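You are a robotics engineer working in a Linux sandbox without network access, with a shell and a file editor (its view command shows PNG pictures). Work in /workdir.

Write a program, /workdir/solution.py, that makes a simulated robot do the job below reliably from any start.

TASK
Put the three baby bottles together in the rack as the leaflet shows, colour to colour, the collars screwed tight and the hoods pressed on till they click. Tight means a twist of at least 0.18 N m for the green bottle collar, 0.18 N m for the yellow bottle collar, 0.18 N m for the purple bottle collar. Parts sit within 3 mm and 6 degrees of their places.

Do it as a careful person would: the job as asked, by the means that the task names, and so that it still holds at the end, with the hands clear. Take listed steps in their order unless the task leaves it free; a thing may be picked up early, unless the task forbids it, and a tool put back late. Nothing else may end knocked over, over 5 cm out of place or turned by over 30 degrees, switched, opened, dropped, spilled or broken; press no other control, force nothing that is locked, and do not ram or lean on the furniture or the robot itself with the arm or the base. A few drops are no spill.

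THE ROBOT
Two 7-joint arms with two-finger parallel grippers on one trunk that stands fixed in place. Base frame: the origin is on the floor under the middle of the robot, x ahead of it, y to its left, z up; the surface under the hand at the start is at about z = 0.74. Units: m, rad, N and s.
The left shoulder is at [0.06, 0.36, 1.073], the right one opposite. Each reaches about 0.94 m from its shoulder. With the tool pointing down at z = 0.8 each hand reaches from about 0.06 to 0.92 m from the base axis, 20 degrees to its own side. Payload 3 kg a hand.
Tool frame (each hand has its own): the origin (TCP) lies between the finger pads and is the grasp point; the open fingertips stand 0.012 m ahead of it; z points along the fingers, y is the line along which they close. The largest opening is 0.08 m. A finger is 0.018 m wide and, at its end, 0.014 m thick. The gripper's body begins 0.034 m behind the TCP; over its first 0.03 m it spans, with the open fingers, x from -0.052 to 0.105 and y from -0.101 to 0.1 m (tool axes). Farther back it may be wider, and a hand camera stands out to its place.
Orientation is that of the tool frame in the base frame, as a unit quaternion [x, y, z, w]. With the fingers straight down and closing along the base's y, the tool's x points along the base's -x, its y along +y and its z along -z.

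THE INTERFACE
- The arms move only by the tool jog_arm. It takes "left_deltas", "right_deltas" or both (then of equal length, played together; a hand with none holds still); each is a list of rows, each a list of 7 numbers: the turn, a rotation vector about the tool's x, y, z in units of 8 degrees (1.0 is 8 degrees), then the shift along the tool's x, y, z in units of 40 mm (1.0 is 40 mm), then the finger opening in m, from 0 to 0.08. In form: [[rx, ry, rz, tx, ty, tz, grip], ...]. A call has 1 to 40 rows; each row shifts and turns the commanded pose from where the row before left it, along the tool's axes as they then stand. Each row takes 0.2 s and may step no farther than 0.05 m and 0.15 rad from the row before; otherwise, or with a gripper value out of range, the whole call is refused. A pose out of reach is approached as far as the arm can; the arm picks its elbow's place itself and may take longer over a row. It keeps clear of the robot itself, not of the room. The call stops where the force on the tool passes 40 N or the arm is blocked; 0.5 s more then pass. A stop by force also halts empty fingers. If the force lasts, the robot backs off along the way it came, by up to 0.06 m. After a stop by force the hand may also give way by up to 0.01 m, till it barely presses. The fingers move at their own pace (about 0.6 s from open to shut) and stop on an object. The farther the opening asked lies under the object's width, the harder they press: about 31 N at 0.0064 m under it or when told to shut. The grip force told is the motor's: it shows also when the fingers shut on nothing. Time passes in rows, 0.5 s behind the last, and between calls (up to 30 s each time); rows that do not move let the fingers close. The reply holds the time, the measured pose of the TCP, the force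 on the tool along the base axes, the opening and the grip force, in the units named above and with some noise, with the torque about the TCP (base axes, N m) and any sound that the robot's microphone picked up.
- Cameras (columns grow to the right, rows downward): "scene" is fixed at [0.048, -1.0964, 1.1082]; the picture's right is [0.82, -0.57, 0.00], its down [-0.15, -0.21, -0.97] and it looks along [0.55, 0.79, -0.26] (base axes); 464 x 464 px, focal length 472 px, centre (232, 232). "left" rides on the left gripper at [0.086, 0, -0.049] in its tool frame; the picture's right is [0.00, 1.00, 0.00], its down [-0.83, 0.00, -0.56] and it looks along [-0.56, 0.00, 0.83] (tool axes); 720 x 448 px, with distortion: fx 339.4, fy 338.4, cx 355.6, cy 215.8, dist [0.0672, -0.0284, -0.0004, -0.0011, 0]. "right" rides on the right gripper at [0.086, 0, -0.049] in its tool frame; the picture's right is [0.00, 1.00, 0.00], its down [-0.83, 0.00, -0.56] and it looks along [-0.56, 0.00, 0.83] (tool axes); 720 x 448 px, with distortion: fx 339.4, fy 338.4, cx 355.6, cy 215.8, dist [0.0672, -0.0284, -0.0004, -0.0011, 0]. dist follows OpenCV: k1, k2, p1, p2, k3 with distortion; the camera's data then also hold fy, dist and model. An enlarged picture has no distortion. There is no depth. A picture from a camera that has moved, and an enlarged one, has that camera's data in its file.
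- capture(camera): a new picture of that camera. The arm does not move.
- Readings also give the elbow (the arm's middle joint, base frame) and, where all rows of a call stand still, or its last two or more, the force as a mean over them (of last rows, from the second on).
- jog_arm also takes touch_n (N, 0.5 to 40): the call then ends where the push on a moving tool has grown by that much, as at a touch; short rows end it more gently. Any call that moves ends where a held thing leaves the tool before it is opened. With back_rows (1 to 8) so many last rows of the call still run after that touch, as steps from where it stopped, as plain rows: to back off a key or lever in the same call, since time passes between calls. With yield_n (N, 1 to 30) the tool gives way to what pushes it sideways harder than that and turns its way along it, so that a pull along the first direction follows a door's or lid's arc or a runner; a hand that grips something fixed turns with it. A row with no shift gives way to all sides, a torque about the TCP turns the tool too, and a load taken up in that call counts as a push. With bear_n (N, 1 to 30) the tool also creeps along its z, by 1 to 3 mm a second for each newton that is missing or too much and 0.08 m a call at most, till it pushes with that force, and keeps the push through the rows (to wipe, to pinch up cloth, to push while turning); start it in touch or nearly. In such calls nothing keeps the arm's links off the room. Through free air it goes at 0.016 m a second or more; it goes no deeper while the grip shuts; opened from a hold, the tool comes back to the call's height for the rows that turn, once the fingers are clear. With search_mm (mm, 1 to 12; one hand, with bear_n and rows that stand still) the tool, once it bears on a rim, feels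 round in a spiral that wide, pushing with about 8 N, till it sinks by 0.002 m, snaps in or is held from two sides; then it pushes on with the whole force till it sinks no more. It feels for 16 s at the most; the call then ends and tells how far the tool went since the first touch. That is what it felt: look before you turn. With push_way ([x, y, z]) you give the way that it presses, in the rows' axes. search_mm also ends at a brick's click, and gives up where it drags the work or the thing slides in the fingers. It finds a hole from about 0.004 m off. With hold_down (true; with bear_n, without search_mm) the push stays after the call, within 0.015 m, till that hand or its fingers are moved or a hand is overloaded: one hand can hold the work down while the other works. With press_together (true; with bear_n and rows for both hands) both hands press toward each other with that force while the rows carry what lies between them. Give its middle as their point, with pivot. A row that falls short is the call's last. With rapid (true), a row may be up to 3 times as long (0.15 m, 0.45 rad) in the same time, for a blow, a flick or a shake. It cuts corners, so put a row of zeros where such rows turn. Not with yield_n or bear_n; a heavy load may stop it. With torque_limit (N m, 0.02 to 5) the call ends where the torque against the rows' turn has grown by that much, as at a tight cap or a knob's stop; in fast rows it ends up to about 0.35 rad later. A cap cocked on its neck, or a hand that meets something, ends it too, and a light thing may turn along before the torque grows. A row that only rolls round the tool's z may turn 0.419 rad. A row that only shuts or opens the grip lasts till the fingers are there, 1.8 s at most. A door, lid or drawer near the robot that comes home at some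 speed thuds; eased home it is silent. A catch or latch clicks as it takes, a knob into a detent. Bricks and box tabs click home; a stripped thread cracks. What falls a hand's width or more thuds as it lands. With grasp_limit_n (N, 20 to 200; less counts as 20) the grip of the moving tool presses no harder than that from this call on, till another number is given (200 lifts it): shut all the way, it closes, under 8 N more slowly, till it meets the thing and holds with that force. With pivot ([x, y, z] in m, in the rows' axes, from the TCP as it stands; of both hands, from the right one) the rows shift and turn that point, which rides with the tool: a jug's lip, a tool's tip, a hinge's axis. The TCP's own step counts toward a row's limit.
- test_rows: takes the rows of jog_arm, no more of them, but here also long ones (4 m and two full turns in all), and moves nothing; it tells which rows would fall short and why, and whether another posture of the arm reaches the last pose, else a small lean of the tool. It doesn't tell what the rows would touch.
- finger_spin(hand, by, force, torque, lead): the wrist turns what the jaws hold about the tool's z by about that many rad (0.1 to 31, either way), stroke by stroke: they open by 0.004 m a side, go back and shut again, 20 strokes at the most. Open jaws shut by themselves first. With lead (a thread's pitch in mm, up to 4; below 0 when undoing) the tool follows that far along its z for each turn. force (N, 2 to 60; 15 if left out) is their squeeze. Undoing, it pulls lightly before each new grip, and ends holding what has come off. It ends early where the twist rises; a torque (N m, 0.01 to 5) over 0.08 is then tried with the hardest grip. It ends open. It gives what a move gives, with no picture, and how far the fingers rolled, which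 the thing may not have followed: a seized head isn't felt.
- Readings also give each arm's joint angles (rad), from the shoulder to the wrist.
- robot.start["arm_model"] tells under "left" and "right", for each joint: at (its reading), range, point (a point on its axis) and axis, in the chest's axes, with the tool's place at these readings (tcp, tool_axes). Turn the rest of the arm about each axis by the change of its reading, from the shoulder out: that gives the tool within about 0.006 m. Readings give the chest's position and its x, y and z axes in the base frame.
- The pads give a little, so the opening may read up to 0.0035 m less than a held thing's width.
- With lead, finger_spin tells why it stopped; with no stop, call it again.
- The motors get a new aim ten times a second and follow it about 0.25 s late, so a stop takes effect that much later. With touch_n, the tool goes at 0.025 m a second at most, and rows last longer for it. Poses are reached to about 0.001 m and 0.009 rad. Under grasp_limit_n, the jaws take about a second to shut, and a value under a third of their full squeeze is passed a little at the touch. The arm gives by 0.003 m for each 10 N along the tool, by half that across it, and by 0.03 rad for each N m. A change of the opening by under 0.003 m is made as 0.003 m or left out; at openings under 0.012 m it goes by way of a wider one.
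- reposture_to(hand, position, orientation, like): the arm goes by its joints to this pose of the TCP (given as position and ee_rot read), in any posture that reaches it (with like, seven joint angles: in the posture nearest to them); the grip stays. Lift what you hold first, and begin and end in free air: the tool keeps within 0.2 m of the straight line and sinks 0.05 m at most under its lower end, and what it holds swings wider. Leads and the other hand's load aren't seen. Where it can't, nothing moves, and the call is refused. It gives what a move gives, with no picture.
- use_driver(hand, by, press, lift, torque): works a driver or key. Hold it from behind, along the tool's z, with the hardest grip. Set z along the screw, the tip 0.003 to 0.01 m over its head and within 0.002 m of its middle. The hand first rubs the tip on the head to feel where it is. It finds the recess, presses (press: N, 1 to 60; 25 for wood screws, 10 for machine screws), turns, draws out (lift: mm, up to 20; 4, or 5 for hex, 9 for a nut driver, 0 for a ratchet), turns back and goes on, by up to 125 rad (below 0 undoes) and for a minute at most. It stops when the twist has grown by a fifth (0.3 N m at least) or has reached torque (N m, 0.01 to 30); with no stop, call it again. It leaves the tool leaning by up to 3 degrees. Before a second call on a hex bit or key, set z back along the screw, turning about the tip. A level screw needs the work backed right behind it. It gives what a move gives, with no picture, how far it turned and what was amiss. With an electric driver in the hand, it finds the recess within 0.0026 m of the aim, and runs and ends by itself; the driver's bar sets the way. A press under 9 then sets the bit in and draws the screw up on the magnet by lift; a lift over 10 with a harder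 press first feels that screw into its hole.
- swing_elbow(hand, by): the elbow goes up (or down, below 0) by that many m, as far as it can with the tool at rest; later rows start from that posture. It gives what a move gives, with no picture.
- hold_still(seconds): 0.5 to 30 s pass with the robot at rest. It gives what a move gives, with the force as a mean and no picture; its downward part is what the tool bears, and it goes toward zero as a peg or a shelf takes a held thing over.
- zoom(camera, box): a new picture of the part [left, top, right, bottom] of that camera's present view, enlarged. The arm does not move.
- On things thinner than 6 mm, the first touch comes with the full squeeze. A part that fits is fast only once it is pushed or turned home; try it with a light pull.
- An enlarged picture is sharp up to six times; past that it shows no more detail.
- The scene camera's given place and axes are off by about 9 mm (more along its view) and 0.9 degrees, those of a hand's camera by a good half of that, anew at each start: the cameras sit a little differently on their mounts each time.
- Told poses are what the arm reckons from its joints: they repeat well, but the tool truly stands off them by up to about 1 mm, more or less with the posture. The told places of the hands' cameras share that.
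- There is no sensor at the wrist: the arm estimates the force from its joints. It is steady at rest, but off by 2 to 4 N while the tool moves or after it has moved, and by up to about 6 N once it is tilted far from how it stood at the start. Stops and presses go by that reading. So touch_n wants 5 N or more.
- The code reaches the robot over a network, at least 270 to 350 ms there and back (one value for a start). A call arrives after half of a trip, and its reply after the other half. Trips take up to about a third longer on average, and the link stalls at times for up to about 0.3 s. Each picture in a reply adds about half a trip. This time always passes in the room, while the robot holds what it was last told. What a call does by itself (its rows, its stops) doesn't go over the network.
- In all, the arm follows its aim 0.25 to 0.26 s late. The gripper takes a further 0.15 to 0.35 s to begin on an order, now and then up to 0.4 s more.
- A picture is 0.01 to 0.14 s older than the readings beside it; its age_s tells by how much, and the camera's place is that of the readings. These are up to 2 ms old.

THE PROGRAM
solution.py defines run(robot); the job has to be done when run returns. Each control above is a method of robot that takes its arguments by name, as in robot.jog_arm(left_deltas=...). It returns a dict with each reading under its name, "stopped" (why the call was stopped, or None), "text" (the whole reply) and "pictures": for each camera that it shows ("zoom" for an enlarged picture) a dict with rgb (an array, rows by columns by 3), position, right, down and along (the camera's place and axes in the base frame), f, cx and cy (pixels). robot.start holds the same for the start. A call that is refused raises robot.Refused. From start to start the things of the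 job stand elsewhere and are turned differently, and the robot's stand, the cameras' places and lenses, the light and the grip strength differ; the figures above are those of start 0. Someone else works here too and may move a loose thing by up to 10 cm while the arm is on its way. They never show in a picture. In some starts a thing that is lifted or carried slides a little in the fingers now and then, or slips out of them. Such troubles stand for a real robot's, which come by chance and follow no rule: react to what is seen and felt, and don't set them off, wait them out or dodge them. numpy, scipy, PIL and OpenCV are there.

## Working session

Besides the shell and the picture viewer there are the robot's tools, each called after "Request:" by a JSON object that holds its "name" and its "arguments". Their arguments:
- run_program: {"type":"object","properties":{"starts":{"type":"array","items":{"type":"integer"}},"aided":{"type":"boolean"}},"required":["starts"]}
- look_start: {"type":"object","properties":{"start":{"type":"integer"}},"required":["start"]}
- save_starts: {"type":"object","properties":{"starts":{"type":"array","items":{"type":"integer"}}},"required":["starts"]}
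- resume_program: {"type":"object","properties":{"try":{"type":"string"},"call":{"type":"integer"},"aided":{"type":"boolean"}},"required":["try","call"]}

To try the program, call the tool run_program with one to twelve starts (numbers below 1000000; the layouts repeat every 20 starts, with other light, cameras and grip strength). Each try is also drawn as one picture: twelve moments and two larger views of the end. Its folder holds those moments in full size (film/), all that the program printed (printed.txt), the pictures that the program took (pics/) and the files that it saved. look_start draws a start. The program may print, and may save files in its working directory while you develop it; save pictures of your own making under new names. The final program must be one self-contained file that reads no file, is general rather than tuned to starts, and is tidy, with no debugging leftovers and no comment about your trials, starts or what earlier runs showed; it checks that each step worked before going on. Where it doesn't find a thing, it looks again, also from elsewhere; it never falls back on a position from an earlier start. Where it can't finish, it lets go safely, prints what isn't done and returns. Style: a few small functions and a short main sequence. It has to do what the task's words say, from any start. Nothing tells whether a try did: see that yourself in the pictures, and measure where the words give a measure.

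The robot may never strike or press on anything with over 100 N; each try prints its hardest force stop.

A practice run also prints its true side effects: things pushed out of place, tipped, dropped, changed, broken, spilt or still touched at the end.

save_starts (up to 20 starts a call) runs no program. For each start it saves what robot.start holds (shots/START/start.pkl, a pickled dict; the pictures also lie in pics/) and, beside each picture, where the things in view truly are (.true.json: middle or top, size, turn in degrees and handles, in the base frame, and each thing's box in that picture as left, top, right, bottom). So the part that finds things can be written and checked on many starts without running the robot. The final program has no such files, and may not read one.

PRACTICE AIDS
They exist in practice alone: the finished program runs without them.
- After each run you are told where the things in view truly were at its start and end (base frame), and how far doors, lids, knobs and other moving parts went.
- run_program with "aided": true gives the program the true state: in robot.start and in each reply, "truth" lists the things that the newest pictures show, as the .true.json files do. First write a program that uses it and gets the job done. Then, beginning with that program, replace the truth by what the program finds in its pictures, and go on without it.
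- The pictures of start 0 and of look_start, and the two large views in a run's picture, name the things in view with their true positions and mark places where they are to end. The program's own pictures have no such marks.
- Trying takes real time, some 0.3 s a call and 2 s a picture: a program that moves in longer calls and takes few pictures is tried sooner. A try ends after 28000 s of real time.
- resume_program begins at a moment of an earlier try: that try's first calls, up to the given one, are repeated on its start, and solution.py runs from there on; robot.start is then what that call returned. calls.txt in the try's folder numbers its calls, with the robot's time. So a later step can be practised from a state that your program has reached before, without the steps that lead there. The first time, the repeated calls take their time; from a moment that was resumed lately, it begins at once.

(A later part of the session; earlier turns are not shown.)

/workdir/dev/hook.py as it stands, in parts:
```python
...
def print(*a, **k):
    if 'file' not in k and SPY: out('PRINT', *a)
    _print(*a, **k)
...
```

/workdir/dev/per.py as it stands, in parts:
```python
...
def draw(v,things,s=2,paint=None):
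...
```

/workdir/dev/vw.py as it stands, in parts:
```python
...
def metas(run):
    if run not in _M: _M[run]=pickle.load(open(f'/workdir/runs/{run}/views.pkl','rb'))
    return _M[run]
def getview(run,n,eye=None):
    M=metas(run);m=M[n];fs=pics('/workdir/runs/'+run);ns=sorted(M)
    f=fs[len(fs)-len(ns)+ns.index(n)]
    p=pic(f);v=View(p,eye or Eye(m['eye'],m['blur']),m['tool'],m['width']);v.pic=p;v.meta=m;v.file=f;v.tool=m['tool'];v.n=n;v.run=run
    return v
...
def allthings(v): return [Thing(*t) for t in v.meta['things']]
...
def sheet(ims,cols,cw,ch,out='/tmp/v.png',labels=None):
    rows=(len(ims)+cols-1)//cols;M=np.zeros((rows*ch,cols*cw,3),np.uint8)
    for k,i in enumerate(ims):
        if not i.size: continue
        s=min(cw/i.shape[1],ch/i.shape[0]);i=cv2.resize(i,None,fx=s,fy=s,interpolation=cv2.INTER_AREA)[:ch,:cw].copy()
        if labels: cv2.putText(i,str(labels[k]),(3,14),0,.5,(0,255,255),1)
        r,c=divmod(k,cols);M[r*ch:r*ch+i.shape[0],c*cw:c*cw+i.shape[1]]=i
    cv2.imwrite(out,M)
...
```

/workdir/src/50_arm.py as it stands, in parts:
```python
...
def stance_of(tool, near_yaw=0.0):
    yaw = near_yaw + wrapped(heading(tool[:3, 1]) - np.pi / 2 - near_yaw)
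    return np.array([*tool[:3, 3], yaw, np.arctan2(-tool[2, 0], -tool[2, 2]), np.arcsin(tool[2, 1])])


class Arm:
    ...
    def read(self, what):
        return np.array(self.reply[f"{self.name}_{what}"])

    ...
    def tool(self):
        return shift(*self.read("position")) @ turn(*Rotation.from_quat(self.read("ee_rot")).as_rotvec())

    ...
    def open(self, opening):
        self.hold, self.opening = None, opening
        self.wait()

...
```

Request:
{"name": "run_program", "arguments": {"starts": [64,71,77,68], "aided": true}}

```text
start 64: the program ran to its end; ended at 1507 s after 865 calls; force stops 3, the hardest at 40 N; side effects: none; picture: runs/029_start64/film.png
truly, at the start (base frame, m): green banded baby bottle middle [0.644, 0.2, 0.799], turned 89.0 degrees; green handle ring middle [0.553, -0.036, 0.765], turned 28.0 degrees; vent straw middle [0.838, -0.487, 0.752], turned 38.0 degrees; bottle teat middle [0.537, 0.09, 0.759], turned 124.0 degrees; yellow banded baby bottle middle [0.668, 0.066, 0.799], turned 0.0 degrees; yellow handle ring middle [0.826, 0.228, 0.765], turned -22.0 degrees; vent straw middle [0.582, -0.698, 0.752], turned 136.0 degrees; bottle teat middle [0.787, -0.009, 0.759], turned -177.0 degrees; purple banded baby bottle middle [0.842, 0.108, 0.799], turned 58.0 degrees; purple handle ring middle [0.535, 0.216, 0.765], turned 57.0 degrees; vent straw middle [0.628, -0.576, 0.752], turned -100.0 degrees; bottle teat middle [0.56, -0.129, 0.759], turned 4.0 degrees; green bottle collar middle [0.514, -0.373, 0.75], turned 150.0 degrees; green bottle hood middle [0.511, -0.52, 0.764], turned 99.0 degrees; yellow bottle collar middle [0.454, -0.29, 0.75], turned 170.0 degrees; yellow bottle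 hood middle [0.687, -0.676, 0.764], turned 99.0 degrees
truly, at the end (base frame, m): green banded baby bottle middle [0.694, -0.074, 0.807], turned -86.0 degrees; green handle ring middle [0.693, -0.075, 0.827], turned -88.0 degrees; vent straw middle [0.692, -0.324, 0.83], turned -78.0 degrees; bottle teat middle [0.694, -0.201, 0.887], turned -179.0 degrees; yellow banded baby bottle middle [0.693, -0.201, 0.807], turned -153.0 degrees; yellow handle ring middle [0.692, -0.201, 0.827], turned -89.0 degrees; vent straw middle [0.693, -0.201, 0.83], turned -151.0 degrees; purple banded baby bottle middle [0.692, -0.323, 0.807], turned -129.0 degrees; purple handle ring middle [0.691, -0.324, 0.827], turned -89.0 degrees; vent straw middle [0.694, -0.074, 0.83], turned -20.0 degrees; bottle teat middle [0.692, -0.324, 0.887], turned 155.0 degrees; green bottle collar middle [0.694, -0.074, 0.862], turned 169.0 degrees; green bottle hood middle [0.694, -0.074, 0.888], turned 130.0 degrees; yellow bottle collar middle [0.693, -0.201, 0.862], turned -125.0 degrees; yellow bottle hood middle [0.693, -0.201, 0.888], turned 131.0 degrees; purple bottle collar middle [0.692, -0.323, 0.862], turned -5.0 degrees
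Trouble: the beige teat isn't where it was
Trouble: the jaws didn't get hold of the beige teat
Trouble: the jaws didn't get hold of the beige teat
Trouble: the jaws didn't get hold of the beige teat
Trouble: the jaws didn't get hold of the beige teat

start 71: the program ran to its end; ended at 1575 s after 868 calls; force stops 2, the hardest at 42 N; side effects: none; picture: runs/029_start71/film.png
truly, at the start (base frame, m): green banded baby bottle middle [0.714, 0.215, 0.799], turned 113.0 degrees; green handle ring middle [0.477, 0.094, 0.765], turned 110.0 degrees; vent straw middle [0.453, -0.321, 0.752], turned 90.0 degrees; bottle teat middle [0.414, -0.009, 0.759], turned -41.0 degrees; yellow banded baby bottle middle [0.622, 0.123, 0.799], turned -34.0 degrees; yellow handle ring middle [0.636, 0.393, 0.765], turned -5.0 degrees; vent straw middle [0.688, -0.431, 0.776], turned -106.0 degrees; bottle teat middle [0.374, 0.074, 0.759], turned 113.0 degrees; purple banded baby bottle middle [0.619, 0.229, 0.799], turned -64.0 degrees; purple handle ring middle [0.491, 0.233, 0.765], turned 151.0 degrees; vent straw middle [0.434, -0.603, 0.752], turned -169.0 degrees; bottle teat middle [0.476, -0.224, 0.759], turned -63.0 degrees; green bottle collar middle [0.514, -0.393, 0.75], turned 7.0 degrees; green bottle hood middle [0.372, -0.414, 0.764], turned -32.0 degrees; yellow bottle collar middle [0.349, -0.335, 0.75], turned 85.0 degrees; yellow bottle hood middle [0.472, -0.477, 0.764], turned 20.0 degrees
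truly, at the end (base frame, m): green banded baby bottle middle [0.593, -0.024, 0.807], turned -45.0 degrees; green handle ring middle [0.593, -0.025, 0.827], turned -90.0 degrees; vent straw middle [0.592, -0.15, 0.83], turned -123.0 degrees; yellow banded baby bottle middle [0.592, -0.15, 0.807], turned 170.0 degrees; yellow handle ring middle [0.592, -0.15, 0.827], turned -90.0 degrees; vent straw middle [0.592, -0.025, 0.83], turned -3.0 degrees; purple banded baby bottle middle [0.591, -0.275, 0.807], turned 139.0 degrees; purple handle ring middle [0.591, -0.275, 0.827], turned 91.0 degrees; vent straw middle [0.59, -0.275, 0.83], turned -64.0 degrees; green bottle collar middle [0.593, -0.024, 0.862], turned 38.0 degrees; green bottle hood middle [0.593, -0.024, 0.888], turned -2.0 degrees; yellow bottle collar middle [0.592, -0.15, 0.862], turned 85.0 degrees; yellow bottle hood middle [0.592, -0.15, 0.888], turned 48.0 degrees; purple bottle collar middle [0.591, -0.275, 0.862], turned -4.0 degrees; purple bottle hood middle [0.591, -0.275, 0.888], turned 150.0 degrees
Trouble: the right arm fell short
Trouble: the handles of the yellow bottle don't lie along the rack

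start 77: the program ran to its end; ended at 1431 s after 797 calls; force stops 0; side effects: bb stand was pushed out of place; picture: runs/029_start77/film.png
truly, at the start (base frame, m): green banded baby bottle middle [0.722, 0.079, 0.799], turned -150.0 degrees; green handle ring middle [0.603, 0.0, 0.765], turned 177.0 degrees; vent straw middle [0.704, -0.619, 0.752], turned -178.0 degrees; bottle teat middle [0.49, -0.205, 0.759], turned 50.0 degrees; yellow banded baby bottle middle [0.636, 0.168, 0.799], turned 95.0 degrees; yellow handle ring middle [0.873, 0.096, 0.765], turned -131.0 degrees; vent straw middle [0.862, -0.596, 0.752], turned 140.0 degrees; bottle teat middle [0.611, -0.227, 0.759], turned -53.0 degrees; purple banded baby bottle middle [0.548, 0.239, 0.799], turned -15.0 degrees; purple handle ring middle [0.611, 0.09, 0.765], turned -6.0 degrees; vent straw middle [0.601, -0.637, 0.752], turned -90.0 degrees; bottle teat middle [0.471, -0.409, 0.759], turned 104.0 degrees; green bottle collar middle [0.546, -0.128, 0.75], turned 62.0 degrees; green bottle hood middle [0.535, -0.335, 0.764], turned -20.0 degrees; yellow bottle collar middle [0.776, -0.006, 0.75], turned 18.0 degrees; yellow bottle hood middle [0.665, -0.74, 0.764], turned 105.0 degrees
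truly, at the end (base frame, m): green banded baby bottle middle [0.742, -0.124, 0.807], turned 1.0 degrees; green handle ring middle [0.741, -0.124, 0.827], turned 92.0 degrees; vent straw middle [0.743, -0.374, 0.83], turned -81.0 degrees; yellow banded baby bottle middle [0.742, -0.25, 0.807], turned -126.0 degrees; yellow handle ring middle [0.742, -0.25, 0.827], turned 91.0 degrees; vent straw middle [0.742, -0.25, 0.83], turned -75.0 degrees; purple banded baby bottle middle [0.743, -0.375, 0.807], turned 118.0 degrees; purple handle ring middle [0.743, -0.375, 0.827], turned 92.0 degrees; vent straw middle [0.742, -0.124, 0.83], turned 114.0 degrees; green bottle collar middle [0.742, -0.124, 0.862], turned 24.0 degrees; green bottle hood middle [0.742, -0.124, 0.888], turned 13.0 degrees; yellow bottle collar middle [0.742, -0.25, 0.862], turned 30.0 degrees; yellow bottle hood middle [0.742, -0.25, 0.888], turned 135.0 degrees; purple bottle collar middle [0.743, -0.375, 0.862], turned 115.0 degrees; purple bottle hood middle [0.743, -0.375, 0.888], turned 104.0 degrees
Trouble: the blue straw left the fingers
Trouble: the blue straw isn't where it was
Trouble: the blue straw left the fingers
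Trouble: the yellow collar isn't where it was

start 68: the program ran to its end; ended at 41 s after 17 calls; force stops 0; side effects: none; picture: runs/029_start68/film.png
truly, at the start (base frame, m): green banded baby bottle middle [0.574, 0.15, 0.799], turned 159.0 degrees; green handle ring middle [0.795, 0.126, 0.765], turned -162.0 degrees; vent straw middle [0.749, -0.575, 0.752], turned 69.0 degrees; bottle teat middle [0.535, -0.315, 0.759], turned 77.0 degrees; yellow banded baby bottle middle [0.697, 0.245, 0.799], turned -15.0 degrees; yellow handle ring middle [0.585, 0.295, 0.765], turned -125.0 degrees; vent straw middle [0.47, -0.505, 0.752], turned -155.0 degrees; bottle teat middle [0.532, -0.095, 0.759], turned 159.0 degrees; purple banded baby bottle middle [0.856, 0.269, 0.799], turned -21.0 degrees; purple handle ring middle [0.463, 0.245, 0.765], turned -109.0 degrees; vent straw middle [0.705, -0.666, 0.752], turned -95.0 degrees; bottle teat middle [0.441, -0.031, 0.759], turned 41.0 degrees; green bottle collar middle [0.541, -0.593, 0.75], turned -80.0 degrees; green bottle hood middle [0.613, -0.394, 0.764], turned -118.0 degrees; yellow bottle collar middle [0.531, -0.221, 0.75], turned 117.0 degrees; yellow bottle hood middle [0.834, -0.48, 0.764], turned 118.0 degrees
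truly, at the end (base frame, m): green banded baby bottle middle [0.574, 0.15, 0.799], turned 159.0 degrees; green handle ring middle [0.795, 0.126, 0.765], turned -162.0 degrees; vent straw middle [0.749, -0.575, 0.752], turned 69.0 degrees; bottle teat middle [0.535, -0.315, 0.759], turned 77.0 degrees; yellow banded baby bottle middle [0.697, 0.245, 0.799], turned -15.0 degrees; yellow handle ring middle [0.585, 0.295, 0.765], turned -125.0 degrees; vent straw middle [0.47, -0.505, 0.752], turned -155.0 degrees; bottle teat middle [0.532, -0.095, 0.759], turned 159.0 degrees; purple banded baby bottle middle [0.856, 0.269, 0.799], turned -21.0 degrees; purple handle ring middle [0.463, 0.245, 0.765], turned -109.0 degrees; vent straw middle [0.705, -0.666, 0.752], turned -95.0 degrees; bottle teat middle [0.441, -0.031, 0.759], turned 41.0 degrees; green bottle collar middle [0.541, -0.593, 0.75], turned -80.0 degrees; green bottle hood middle [0.613, -0.394, 0.764], turned -118.0 degrees; yellow bottle collar middle [0.531, -0.221, 0.75], turned 117.0 degrees; yellow bottle hood middle [0.834, -0.48, 0.764], turned 118.0 degrees
Trouble: the left arm fell short
Not done: the green bottle, from its bottle on
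Not done: the yellow bottle, from its bottle on
Not done: the purple bottle, from its bottle on
```

```bash
cd /workdir; cat runs/029_start68/log.txt | cut -c1-300; tail -5 runs/029_start68/calls.txt | cut -c1-300; echo ------; grep -n -E "straw|STOP|PRINT|test" runs/029_start77/log.txt | grep -v "STOP touch" | cut -c1-260 | head -50
```

```text
[16 36s] PRINT Trouble: the left arm fell short
[17 40s] PRINT Not done: the green bottle, from its bottle on
[17 40s] PRINT Not done: the yellow bottle, from its bottle on
[17 40s] PRINT Not done: the purple bottle, from its bottle on
[17 40s] end real 22 cpu 1
13 30.0 s capture
14 32.9 s jog_arm
15 34.2 s jog_arm
16 35.8 s jog_arm
17 40.3 s jog_arm
------
32:[122 241s]   STOP stopped in row 8 (left hand): touch [] {'touch_n': 6} [0.6194, -0.0786, 0.7897] [1.0, -1.1, 0.4] 0.0511
49:[170 325s] follow blue straw [ 599.9 -637.4  752.3] sup 1.00 seen 0.99 pic 170 err [-1.1 -0.4  0.3] tilt 80.6/80
50:[174 332s] picked blue straw  right [ 549.7 -655.8  761.5] [19.7 30.5  0.1] slant -50 open 48 cost 2.5 w 10.5
51:[179 342s] grip blue straw [-0. -0. -0.] lean 0.0 sup 0.91/0.51 pic 179 err [ 0.6 -0.1  1.9] tilt 0.1/1 | before err [ 0.6 -0.1  1.9] tilt 0.1/1 [105.1 -50.2   0.1]
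55:[188 357s] inspect blue straw off [ 0. -0. -0.] sup 1.00 seen 0.99 pic 188 err [-0.3  0.3 -0. ] tilt 0.0/0
56:[192 372s] follow blue straw [ 703.6 -619.   752.1] sup 0.97 seen 0.85 pic 192 err [-0.4 -0.   0.1] tilt 80.5/80
57:[196 380s] picked blue straw  right [ 699.9 -645.4  756.5] [46.3 -0.8 -0.5] slant 80 open 36 cost 2.9 w 5.5
58:[200 392s]   STOP stopped in row 8 (right hand): touch [] {'touch_n': 6} [0.6206, -0.5532, 0.7561] [0.4, 0.8, 1.1] 0.0055
59:[200 392s] passed blue straw  right [ 620.6 -553.2  756.1] [-89.6  -0.6   0.3] slant 80 open 36 cost 2.9 w 5.5
60:[203 395s] follow blue straw [ 622.7 -581.   752.1] sup 0.97 seen 0.99 pic 203 err [-0.3 -1.   0.1] tilt 80.6/80
61:[206 399s] follow blue straw [ 622.5 -580.5  752. ] sup 0.94 seen 0.99 pic 206 err [-0.5 -0.5 -0. ] tilt 80.5/80
62:[210 407s] picked blue straw  right [ 625.1 -634.6  760.7] [-87.4 -40.4   0.1] slant 40 open 48 cost 1.2 w 10.9
63:[214 411s]   STOP stopped in row 7 (right hand): the held thing left the tool [] {} [0.6524, -0.5418, 0.8542] [-0.5, 0.1, 0.5] 0.0
64:[214 411s] PRINT Trouble: the blue straw left the fingers
65:[225 435s] follow blue straw [ 862.  -704.7  751.7] sup 1.00 seen 0.99 pic 225 err [ 0.  -0.7 -0.3] tilt 79.3/80
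66:[229 443s] picked blue straw  right [ 813.3 -727.   761.2] [24.3 28.9  0. ] slant -50 open 48 cost 5.3 w 10.5
67:[234 452s] grip blue straw [-0.  0. -0.] lean 0.0 sup 1.00/0.34 pic 234 err [-0.4  0.   0.4] tilt 0.1/1 | before err [-0.4  0.   0.4] tilt 0.1/1 [ 74.7 -50.3  -0. ]
69:[241 463s]   test right hand would fall short: row 3, 4, 5, 6 (row 3: the arm is stretched; short by 0.032 m and 0.506 rad; another posture of the arm reaches the last pose)
70:[242 463s]   test right hand would fall short: row 2, 3, 4, 5, 6 (row 2: the arm is stretched; short by 0.005 m and 0.087 rad; another posture of the arm reaches the last pose)
74:[253 481s] inspect blue straw off [ 0.1 -0.6  0. ] sup 1.00 seen 0.99 pic 253 err [ 0.5 -1.2  0. ] tilt 0.0/0
75:[258 495s] follow blue straw [ 861.3 -596.9  752.5] sup 0.00 seen 1.00 pic 258 err [ 242.3 -111.9    0.5] tilt 79.6/80
76:[258 495s] PRINT Trouble: the blue straw isn't where it was
77:[268 514s] follow blue straw [ 618.3 -486.   752.2] sup 0.99 seen 0.99 pic 268 err [-0.7 -1.   0.2] tilt 79.5/80
78:[272 522s] picked blue straw  right [ 636.7 -536.9  762.2] [-69.5 -34.5   7.5] slant 45 open 48 cost 1.4 w 10.9
79:[274 524s]   STOP stopped in row 3 (right hand): the held thing left the tool [] {} [0.6363, -0.537, 0.7877] [-1.2, 0.7, 0.7] 0.0
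80:[274 524s] PRINT Trouble: the blue straw left the fingers
81:[285 545s] follow blue straw [ 629.9 -480.1  752.2] sup 0.99 seen 0.99 pic 285 err [-0.1 -0.1  0.2] tilt 79.4/80
82:[289 553s] picked blue straw  right [ 656.7 -527.2  762.6] [-59.2 -29.6   7.4] slant 50 open 48 cost 1.4 w 10.5
83:[294 561s] grip blue straw [ 0.4 -0.   0.4] lean -1.0 sup 0.93/1.00 pic 294 err [-0.6 -0.3 -1.2] tilt 0.7/0 | before err [-0.9 -0.5 -0.6] tilt 0.2/0 [29.5 49.5  0. ]
87:[302 575s] inspect blue straw off [-0.8 -0.   0. ] sup 0.42 seen 0.74 pic 302 err [-1.2 -1.   0. ] tilt 0.0/0
90:[313 591s] aim blue straw off [ 0.5 -0.8  0. ] sup 0.51 seen 0.84 pic 313 err [ 0.2 -0.6 -0. ] tilt 0.0/0 | load err [ 0.9  0.3 -0.4] tilt 0.0/0
96:[333 625s] aim blue straw off [0.2 0.6 0. ] sup 0.50 seen 0.89 pic 333 err [ 0.6 -0.6  0. ] tilt 0.0/0 | load err [0.3 0.3 0.4] tilt 0.1/0
102:[352 659s] aim blue straw off [1.9 0.4 0. ] sup 0.47 seen 0.83 pic 352 err [ 0.7 -0.6  0. ] tilt 0.0/0 | load err [-0.1 -0.6  0. ] tilt 0.1/0
130:[518 951s] PRINT Trouble: the yellow collar isn't where it was
169:[746 1349s]   STOP stopped in row 9 (right hand): touch [] {'touch_n': 6} [0.7421, -0.1239, 0.8911] [-0.6, 1.6, 2.5] 0.0476
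176:[769 1387s]   STOP stopped in row 9 (right hand): touch [] {'touch_n': 6} [0.7415, -0.2501, 0.8908] [0.1, 1.4, 3.2] 0.0468
183:[790 1419s]   STOP stopped in row 7 (right hand): touch [] {'touch_n': 6} [0.7428, -0.3748, 0.8909] [-0.5, 0.9, 3.2] 0.0468
```

View /workdir/runs/029_start77/film.png

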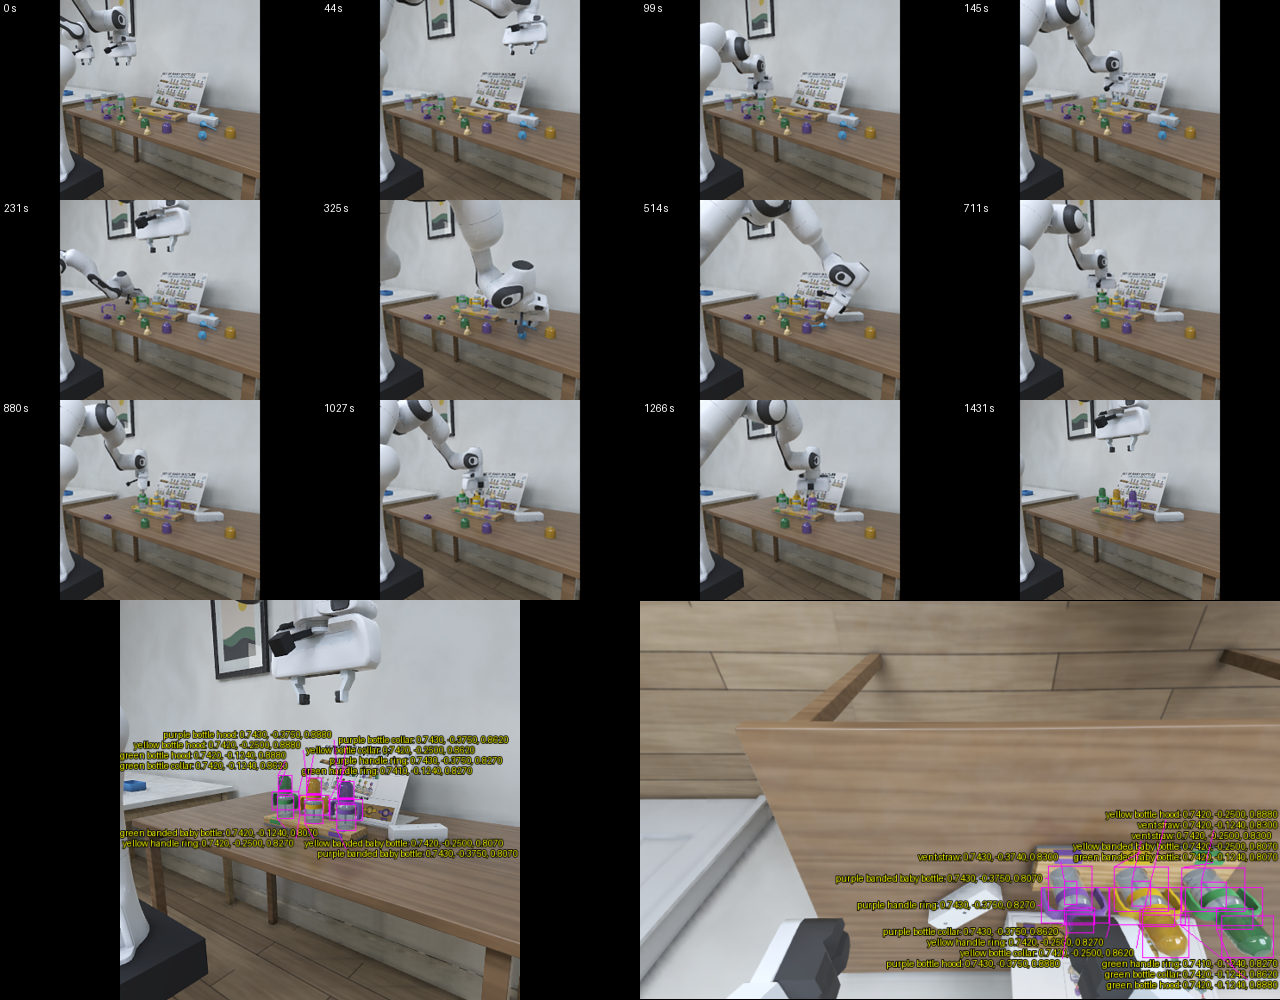

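```bash
cd /workdir && python - <<'E'
exec(open('/workdir/dev/vw.py').read())
run='029_start77';M=metas(run);ns=[n for n in sorted(M) if 160<=n<=232];print(ns)
ims=[]
for n in ns[:12]:
    v=getview(run,n);ims.append(draw(v,[t for t in allthings(v) if t.kind in('stand','straw')],1))
    print(n,(v.tool[:3,3]*1000).round(),np.degrees(stance_of(v.tool)[3:]).round(),[x['centre'] for x in v.meta['truth'] if 'straw' in x['name']])
sheet(ims,3,480,300,labels=ns)
E
sed -n 49,66p runs/029_start77/log.txt | cut -c1-250
```

```text
[167, 170, 175, 179, 188, 192, 203, 206, 211, 218, 220, 222, 225, 230]
167 [ 740. -377.  907.] [-90.  -0.   0.] [[0.704, -0.619, 0.752], [0.862, -0.596, 0.752], [0.601, -0.637, 0.752]]
170 [ 549. -656.  823.] [21. 31.  0.] [[0.704, -0.619, 0.752], [0.862, -0.596, 0.752], [0.601, -0.637, 0.752]]
175 [ 550. -656.  762.] [20. 30.  0.] [[0.704, -0.619, 0.752], [0.862, -0.596, 0.752], [0.601, -0.637, 0.752]]
179 [ 739. -125.  991.] [105. -50.   0.] [[0.704, -0.619, 0.752], [0.862, -0.596, 0.752], [0.738, -0.125, 0.935]]
188 [ 735. -104.  932.] [105. -50.   0.] [[0.704, -0.619, 0.752], [0.862, -0.596, 0.752], [0.741, -0.126, 0.83]]
192 [ 700. -647.  818.] [46.  0. -0.] [[0.704, -0.619, 0.752], [0.862, -0.596, 0.752], [0.741, -0.126, 0.83]]
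203 [ 620. -553.  812.] [-90.  -1.   0.] [[0.623, -0.58, 0.752], [0.862, -0.704, 0.752], [0.741, -0.126, 0.83]]
206 [ 625. -636.  822.] [-88. -41.  -0.] [[0.623, -0.58, 0.752], [0.862, -0.704, 0.752], [0.741, -0.126, 0.83]]
211 [ 625. -635.  761.] [-87. -40.   0.] [[0.623, -0.58, 0.752], [0.862, -0.704, 0.752], [0.741, -0.126, 0.83]]
218 [ 577. -581. 1120.] [ 56. -15.   0.] [[0.619, -0.485, 0.752], [0.862, -0.704, 0.752], [0.741, -0.126, 0.83]]
220 [ 536. -474. 1120.] [-13. -15.   0.] [[0.619, -0.485, 0.752], [0.862, -0.704, 0.752], [0.741, -0.126, 0.83]]
222 [ 622. -398. 1119.] [-83. -15.  -0.] [[0.619, -0.485, 0.752], [0.862, -0.704, 0.752], [0.741, -0.126, 0.83]]
[170 325s] follow blue straw [ 599.9 -637.4  752.3] sup 1.00 seen 0.99 pic 170 err [-1.1 -0.4  0.3] tilt 80.6/80
[174 332s] picked blue straw  right [ 549.7 -655.8  761.5] [19.7 30.5  0.1] slant -50 open 48 cost 2.5 w 10.5
[179 342s] grip blue straw [-0. -0. -0.] lean 0.0 sup 0.91/0.51 pic 179 err [ 0.6 -0.1  1.9] tilt 0.1/1 | before err [ 0.6 -0.1  1.9] tilt 0.1/1 [105.1 -50.2   0.1]
[179 342s] aim green bottle off [0. 0. 0.] sup 0.51 seen 0.36 pic 179 err [-0.4 -0.8  0. ] tilt 0.0/0 | load err [ 0.6 -0.1  1.9] tilt 0.1/1
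[182 349s] entry [ 0.8 -0.3 -4.7] F [ 0.4 -0.8  1.7]
[183 352s] depth [-0.6 -0.3 -0.7] F [-0.1 -0.5  9.1]
[188 357s] inspect blue straw off [ 0. -0. -0.] sup 1.00 seen 0.99 pic 188 err [-0.3  0.3 -0. ] tilt 0.0/0
[192 372s] follow blue straw [ 703.6 -619.   752.1] sup 0.97 seen 0.85 pic 192 err [-0.4 -0.   0.1] tilt 80.5/80
[196 380s] picked blue straw  right [ 699.9 -645.4  756.5] [46.3 -0.8 -0.5] slant 80 open 36 cost 2.9 w 5.5
[200 392s]   STOP stopped in row 8 (right hand): touch [] {'touch_n': 6} [0.6206, -0.5532, 0.7561] [0.4, 0.8, 1.1] 0.0055
[200 392s] passed blue straw  right [ 620.6 -553.2  756.1] [-89.6  -0.6   0.3] slant 80 open 36 cost 2.9 w 5.5
[203 395s] follow blue straw [ 622.7 -581.   752.1] sup 0.97 seen 0.99 pic 203 err [-0.3 -1.   0.1] tilt 80.6/80
[206 399s] follow blue straw [ 622.5 -580.5  752. ] sup 0.94 seen 0.99 pic 206 err [-0.5 -0.5 -0. ] tilt 80.5/80
[210 407s] picked blue straw  right [ 625.1 -634.6  760.7] [-87.4 -40.4   0.1] slant 40 open 48 cost 1.2 w 10.9
[214 411s]   STOP stopped in row 7 (right hand): the held thing left the tool [] {} [0.6524, -0.5418, 0.8542] [-0.5, 0.1, 0.5] 0.0
[214 411s] PRINT Trouble: the blue straw left the fingers
[225 435s] follow blue straw [ 862.  -704.7  751.7] sup 1.00 seen 0.99 pic 225 err [ 0.  -0.7 -0.3] tilt 79.3/80
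[229 443s] picked blue straw  right [ 813.3 -727.   761.2] [24.3 28.9  0. ] slant -50 open 48 cost 5.3 w 10.5
```

View /tmp/v.png

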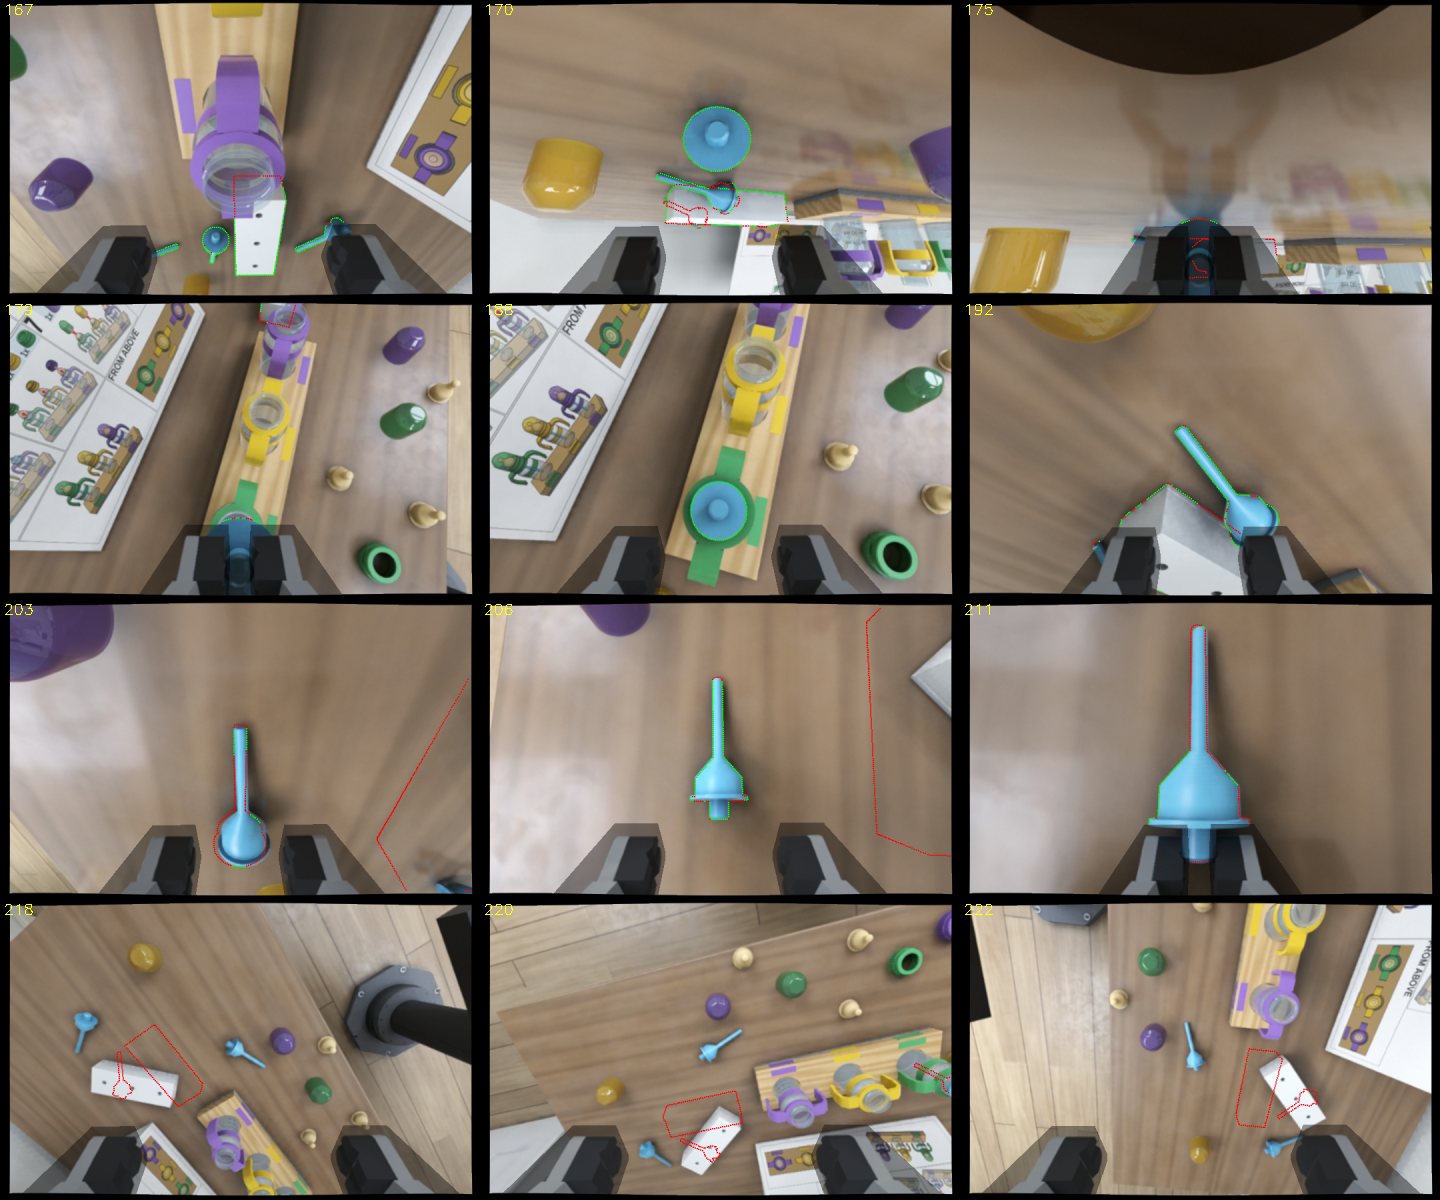

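```bash
cd /workdir && grep -n -B6 -A8 -E "PRINT" runs/029_start71/log.txt | cut -c1-230; echo; grep -n -E "STOP" runs/029_start71/log.txt | grep -v touch | cut -c1-300
```

```text
132-[489 926s] stroke green turned 39 [25. 40. 33. 55. 53. 36. 17. 38.] left 0.0 [591.8 -23.4 874.3] [-4.9 -3.2 25.6] w 41.0
133-[495 933s] aim beige teat off [1.1 1.3 0. ] sup 0.86 seen 0.99 pic 495 err [-0.6 -0.4  0. ] tilt 0.0/0 | load 
134-[495 933s] handles green ring [592.  -24.3 827. ] sup 0.61 seen 1.00 pic 495 err [ 0.  -0.3  0. ] tilt 0.0/0 yaw 72.9/73.0
135-[504 952s] aim beige teat off [-0.8 -0.3  0. ] sup 0.89 seen 0.99 pic 504 err [-0.4  0.4  0. ] tilt 0.0/0 | load 
136-[504 952s] handles green ring [590.8 -25.1 827. ] sup 0.55 seen 1.00 pic 504 err [-0.2 -0.1  0. ] tilt 0.0/0 yaw 89.8/-90.0
137-[507 957s] follow yellow collar [ 348.7 -335.2  750. ] sup 0.99 seen 0.99 pic 507 err [-0.3 -0.2  0. ] tilt 0.0/0
138:[510 962s] PRINT Trouble: the right arm fell short
139-[511 962s]   test right hand would fall short: row 5 (row 5: the arm would meet the robot's body; short by 0.1 m and 0.0 rad; another posture of the arm reaches the last pose)
140-[512 962s]   test right hand would fall short: row 2, 3 (row 2: joint 4, 7 at its end (1 is at the shoulder); short by 0.012 m and 0.14 rad; another posture of the arm reaches the last pos
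141-[513 962s]   test right hand would fall short: row 6 (row 6: the arm would meet the robot's body; short by 0.054 m and 0.0 rad; another posture of the arm reaches the last pose)
142-[514 962s]   test right hand would fall short: row 5 (row 5: joint 4 at its end (1 is at the shoulder); short by 0.054 m and 0.0 rad; another posture of the arm reaches the last pose)
143-[515 962s]   test right hand would fall short: row 2 (row 2: joint 4 at its end (1 is at the shoulder); short by 0.054 m and 0.0 rad; another posture of the arm reaches the last pose)
144-[516 962s]   test right hand would fall short: row 2 (row 2: joint 4 at its end (1 is at the shoulder); short by 0.054 m and 0.0 rad; another posture of the arm reaches the last pose)
145-[517 962s]   test right hand would fall short: row 6 (row 6: the arm would meet the robot's body; short by 0.119 m and 0.0 rad; another posture of the arm reaches the last pose)
146-[518 962s]   test right hand would fall short: row 2 (row 2: the arm would meet the robot's body; short by 0.054 m and 0.0 rad; another posture of the arm reaches the last pose)
--
175-[640 1176s] aim beige teat off [ 0.8 -1.   0. ] sup 0.78 seen 0.99 pic 640 err [0.3 0.3 0. ] tilt 0.0/0 | load 
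176-[640 1176s] handles yellow ring [ 590.8 -150.8  827. ] sup 0.51 seen 1.00 pic 640 err [-0.2 -0.8  0. ] tilt 0.0/0 yaw 93.8/-86.0
177-[649 1189s] aim beige teat off [-0.4 -0.2  0. ] sup 0.77 seen 0.99 pic 649 err [-0.   0.1  0. ] tilt 0.0/0 | load 
178-[649 1189s] handles yellow ring [ 590.6 -151.1  827. ] sup 0.51 seen 1.00 pic 649 err [-0.4 -0.1  0. ] tilt 0.0/0 yaw 93.7/-86.0
179-[658 1204s] aim beige teat off [-0.1  0.1  0. ] sup 0.81 seen 0.99 pic 658 err [-0.1  0.2  0. ] tilt 0.0/0 | load 
180-[658 1204s] handles yellow ring [ 590.5 -151.   827. ] sup 0.51 seen 1.00 pic 658 err [-0.5 -0.   0. ] tilt 0.0/0 yaw 93.7/-86.0
181:[665 1217s] PRINT Trouble: the handles of the yellow bottle don't lie along the rack
182-[672 1240s] stroke yellow turned 300 [] left 0.0 [ 591.7 -150.4  876.2] [ 1.2 -0.1  8.8] w 41.6
183-[690 1264s] stroke yellow turned 39 [37. 41. 26. 28. 34. 30. 47. 49.] left 0.0 [ 592.4 -148.8  874.5] [-2.1 -6.1 25.1] w 42.2
184-[695 1270s] aim beige teat off [-0.   1.2  0. ] sup 0.87 seen 0.99 pic 695 err [-1.2 -0.6  0. ] tilt 0.0/0 | load 
185-[695 1270s] handles yellow ring [ 591.3 -149.3  827. ] sup 0.59 seen 1.00 pic 695 err [-0.7 -0.3  0. ] tilt 0.0/0 yaw 118.3/-61.0
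186-[704 1282s] aim beige teat off [ 0.1 -0.6  0. ] sup 0.85 seen 0.99 pic 704 err [-1.1  0.8  0. ] tilt 0.0/0 | load 
187-[704 1282s] handles yellow ring [ 591.  -150.2  827. ] sup 0.59 seen 1.00 pic 704 err [-0.  -0.2  0. ] tilt 0.0/0 yaw 90.6/-89.0
188-[707 1291s] follow purple collar [ 357.9 -242.5  750. ] sup 1.00 seen 0.99 pic 707 
189-[711 1299s] picked purple collar  right [ 357.4 -242.2  757.2] [90.1  0.1 -0.1] slant 0 open 66 cost 0.5 w 46.1

128:[455 876s]   STOP stopped in row 1 (right hand): the force on the tool passed its limit at 42 N (the readings are from after the stop) [] {'bear_n': 26} [0.5931, -0.0233, 0.8757] [-0.5, -2.4, 4.6] 0.0419
129:[458 880s]   STOP stopped in row 1 (right hand): the force on the tool passed its limit at 40 N (the readings are from after the stop) [] {'bear_n': 26} [0.5951, -0.0241, 0.8759] [-0.4, -3.3, 6.5] 0.041
```

```bash
cd /workdir && grep -n -B4 -A2 -E "PRINT" runs/029_start64/log.txt | cut -c1-230; echo; grep -n -E "STOP" runs/029_start64/log.txt | grep -v touch | cut -c1-300
```

```text
1-[32 86s] survey 18 [] [('rack', array([ 690.8, -199.9])), ('leaflet', array([ 848., -170.])), ('stand', array([ 715. , -511.2]))] [(array([-0.5, -0.4,  7.7]), array([-2.9, -1.5,  3. ])), (array([ 0.1, -1.4, -3.1]), array([ 0.2, 
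2-[37 102s] follow beige teat [787.9  -8.2 759. ] sup 0.00 seen 0.99 pic 37 err [-8.1 57.8  0. ] tilt 0.0/0
3:[37 102s] PRINT Trouble: the beige teat isn't where it was
4-[41 115s] follow beige teat [796.9 -65.7 759. ] sup 0.93 seen 0.99 pic 41 err [0.9 0.3 0. ] tilt 0.0/0
5-[45 122s]   STOP stopped in row 1 (right hand): the held thing left the tool [] {'grasp_limit_n': 200} [0.7965, -0.0659, 0.7564] [-0.2, 0.3, 2.1] 0.0185
6-[45 122s] picked beige teat  right [796.5 -65.9 756.4] [15.1  4.8 -0.2] slant 5 open 52 cost 0.8 w 18.5
7:[47 125s] PRINT Trouble: the jaws didn't get hold of the beige teat
8-[58 152s] follow beige teat [796.6 -66.  759. ] sup 0.98 seen 0.99 pic 58 err [ 0.6 -0.   0. ] tilt 0.0/0
9-[62 158s]   STOP stopped in row 1 (right hand): the held thing left the tool [] {'grasp_limit_n': 200} [0.7958, -0.066, 0.756] [-0.7, 1.7, 0.9] 0.0189
10-[62 158s] picked beige teat  right [795.8 -66.  756. ] [-22.5   9.8  -0. ] slant 10 open 52 cost 1.9 w 18.9
11:[64 161s] PRINT Trouble: the jaws didn't get hold of the beige teat
12-[76 190s] follow beige teat [796.8 -65.9 759. ] sup 0.91 seen 0.99 pic 76 err [0.8 0.1 0. ] tilt 0.0/0
13-[80 197s] picked beige teat  right [796.3 -66.  755.9] [22.5  9.8  0. ] slant 10 open 52 cost 3.1 w 21.5
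--
116-[384 720s] inspect beige teat off [-0.3 -0.  -0. ] sup 0.94 seen 0.99 pic 384 err [-0.1  0.5 -0. ] tilt 0.0/0
117-[387 723s] follow beige teat [537.4  90.8 759. ] sup 0.78 seen 0.99 pic 387 err [0.4 0.8 0. ] tilt 0.0/0
118-[391 730s]   STOP stopped in row 1 (right hand): the held thing left the tool [] {'grasp_limit_n': 200} [0.5365, 0.0908, 0.7557] [0.6, -0.3, 0.3] 0.0192
119-[391 730s] picked beige teat  right [536.5  90.8 755.7] [37.3  0.2  0.2] slant 0 open 52 cost 0.4 w 19.2
120:[393 733s] PRINT Trouble: the jaws didn't get hold of the beige teat
121-[403 752s] follow beige teat [ 560.2 -128.8  759. ] sup 0.90 seen 0.99 pic 403 err [0.2 0.2 0. ] tilt 0.0/0
122-[407 759s]   STOP stopped in row 1 (right hand): the held thing left the tool [] {'grasp_limit_n': 200} [0.5605, -0.1282, 0.7555] [0.4, -0.2, 3.2] 0.0185
123-[407 759s] picked beige teat  right [ 560.5 -128.2  755.5] [30.3 -0.2  0.3] slant 0 open 52 cost 0.5 w 18.5
124:[409 762s] PRINT Trouble: the jaws didn't get hold of the beige teat
125-[419 782s] follow beige teat [536.2  91.4 759. ] sup 0.57 seen 0.99 pic 419 err [-0.8  0.4  0. ] tilt 0.0/0
126-[423 789s] picked beige teat  right [536.2  91.3 756. ] [120.    0.1   0.2] slant 0 open 52 cost 1.3 w 20.7

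5:[45 122s]   STOP stopped in row 1 (right hand): the held thing left the tool [] {'grasp_limit_n': 200} [0.7965, -0.0659, 0.7564] [-0.2, 0.3, 2.1] 0.0185
9:[62 158s]   STOP stopped in row 1 (right hand): the held thing left the tool [] {'grasp_limit_n': 200} [0.7958, -0.066, 0.756] [-0.7, 1.7, 0.9] 0.0189
14:[81 197s]   STOP stopped in row 1 (right hand): the held thing left the tool [] {} [0.7964, -0.066, 0.7559] [-0.2, 1.5, 0.8] 0.0196
111:[371 697s]   STOP stopped in row 1 (right hand): the held thing left the tool [] {'grasp_limit_n': 200} [0.602, -0.4591, 0.7558] [-0.3, 0.5, 0.8] 0.0211
118:[391 730s]   STOP stopped in row 1 (right hand): the held thing left the tool [] {'grasp_limit_n': 200} [0.5365, 0.0908, 0.7557] [0.6, -0.3, 0.3] 0.0192
122:[407 759s]   STOP stopped in row 1 (right hand): the held thing left the tool [] {'grasp_limit_n': 200} [0.5605, -0.1282, 0.7555] [0.4, -0.2, 3.2] 0.0185
127:[424 789s]   STOP stopped in row 1 (right hand): the held thing left the tool [] {} [0.5363, 0.0913, 0.7559] [-0.4, 0.3, 1.5] 0.0211
133:[442 822s]   STOP stopped in row 1 (right hand): the held thing left the tool [] {'grasp_limit_n': 200} [0.5604, -0.1284, 0.757] [0.3, 0.9, 1.0] 0.0211
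149:[514 951s]   STOP stopped in row 1 (right hand): the force on the tool passed its limit at 40 N (the readings are from after the stop) [] {'bear_n': 26} [0.6934, -0.0735, 0.8757] [-0.6, -1.1, 3.7] 0.0411
152:[541 991s]   STOP stopped in row 1 (right hand): the force on the tool passed its limit at 40 N (the readings are from after the stop) [] {'bear_n': 26} [0.6935, -0.0732, 0.8761] [-2.1, 0.5, 6.5] 0.0411
155:[566 1027s]   STOP stopped in row 4 (right hand): the force on the tool passed its limit at 40 N (the readings are from after the stop) [] {'bear_n': 26} [0.6936, -0.0738, 0.8763] [-0.8, -0.8, 5.1] 0.0411
```

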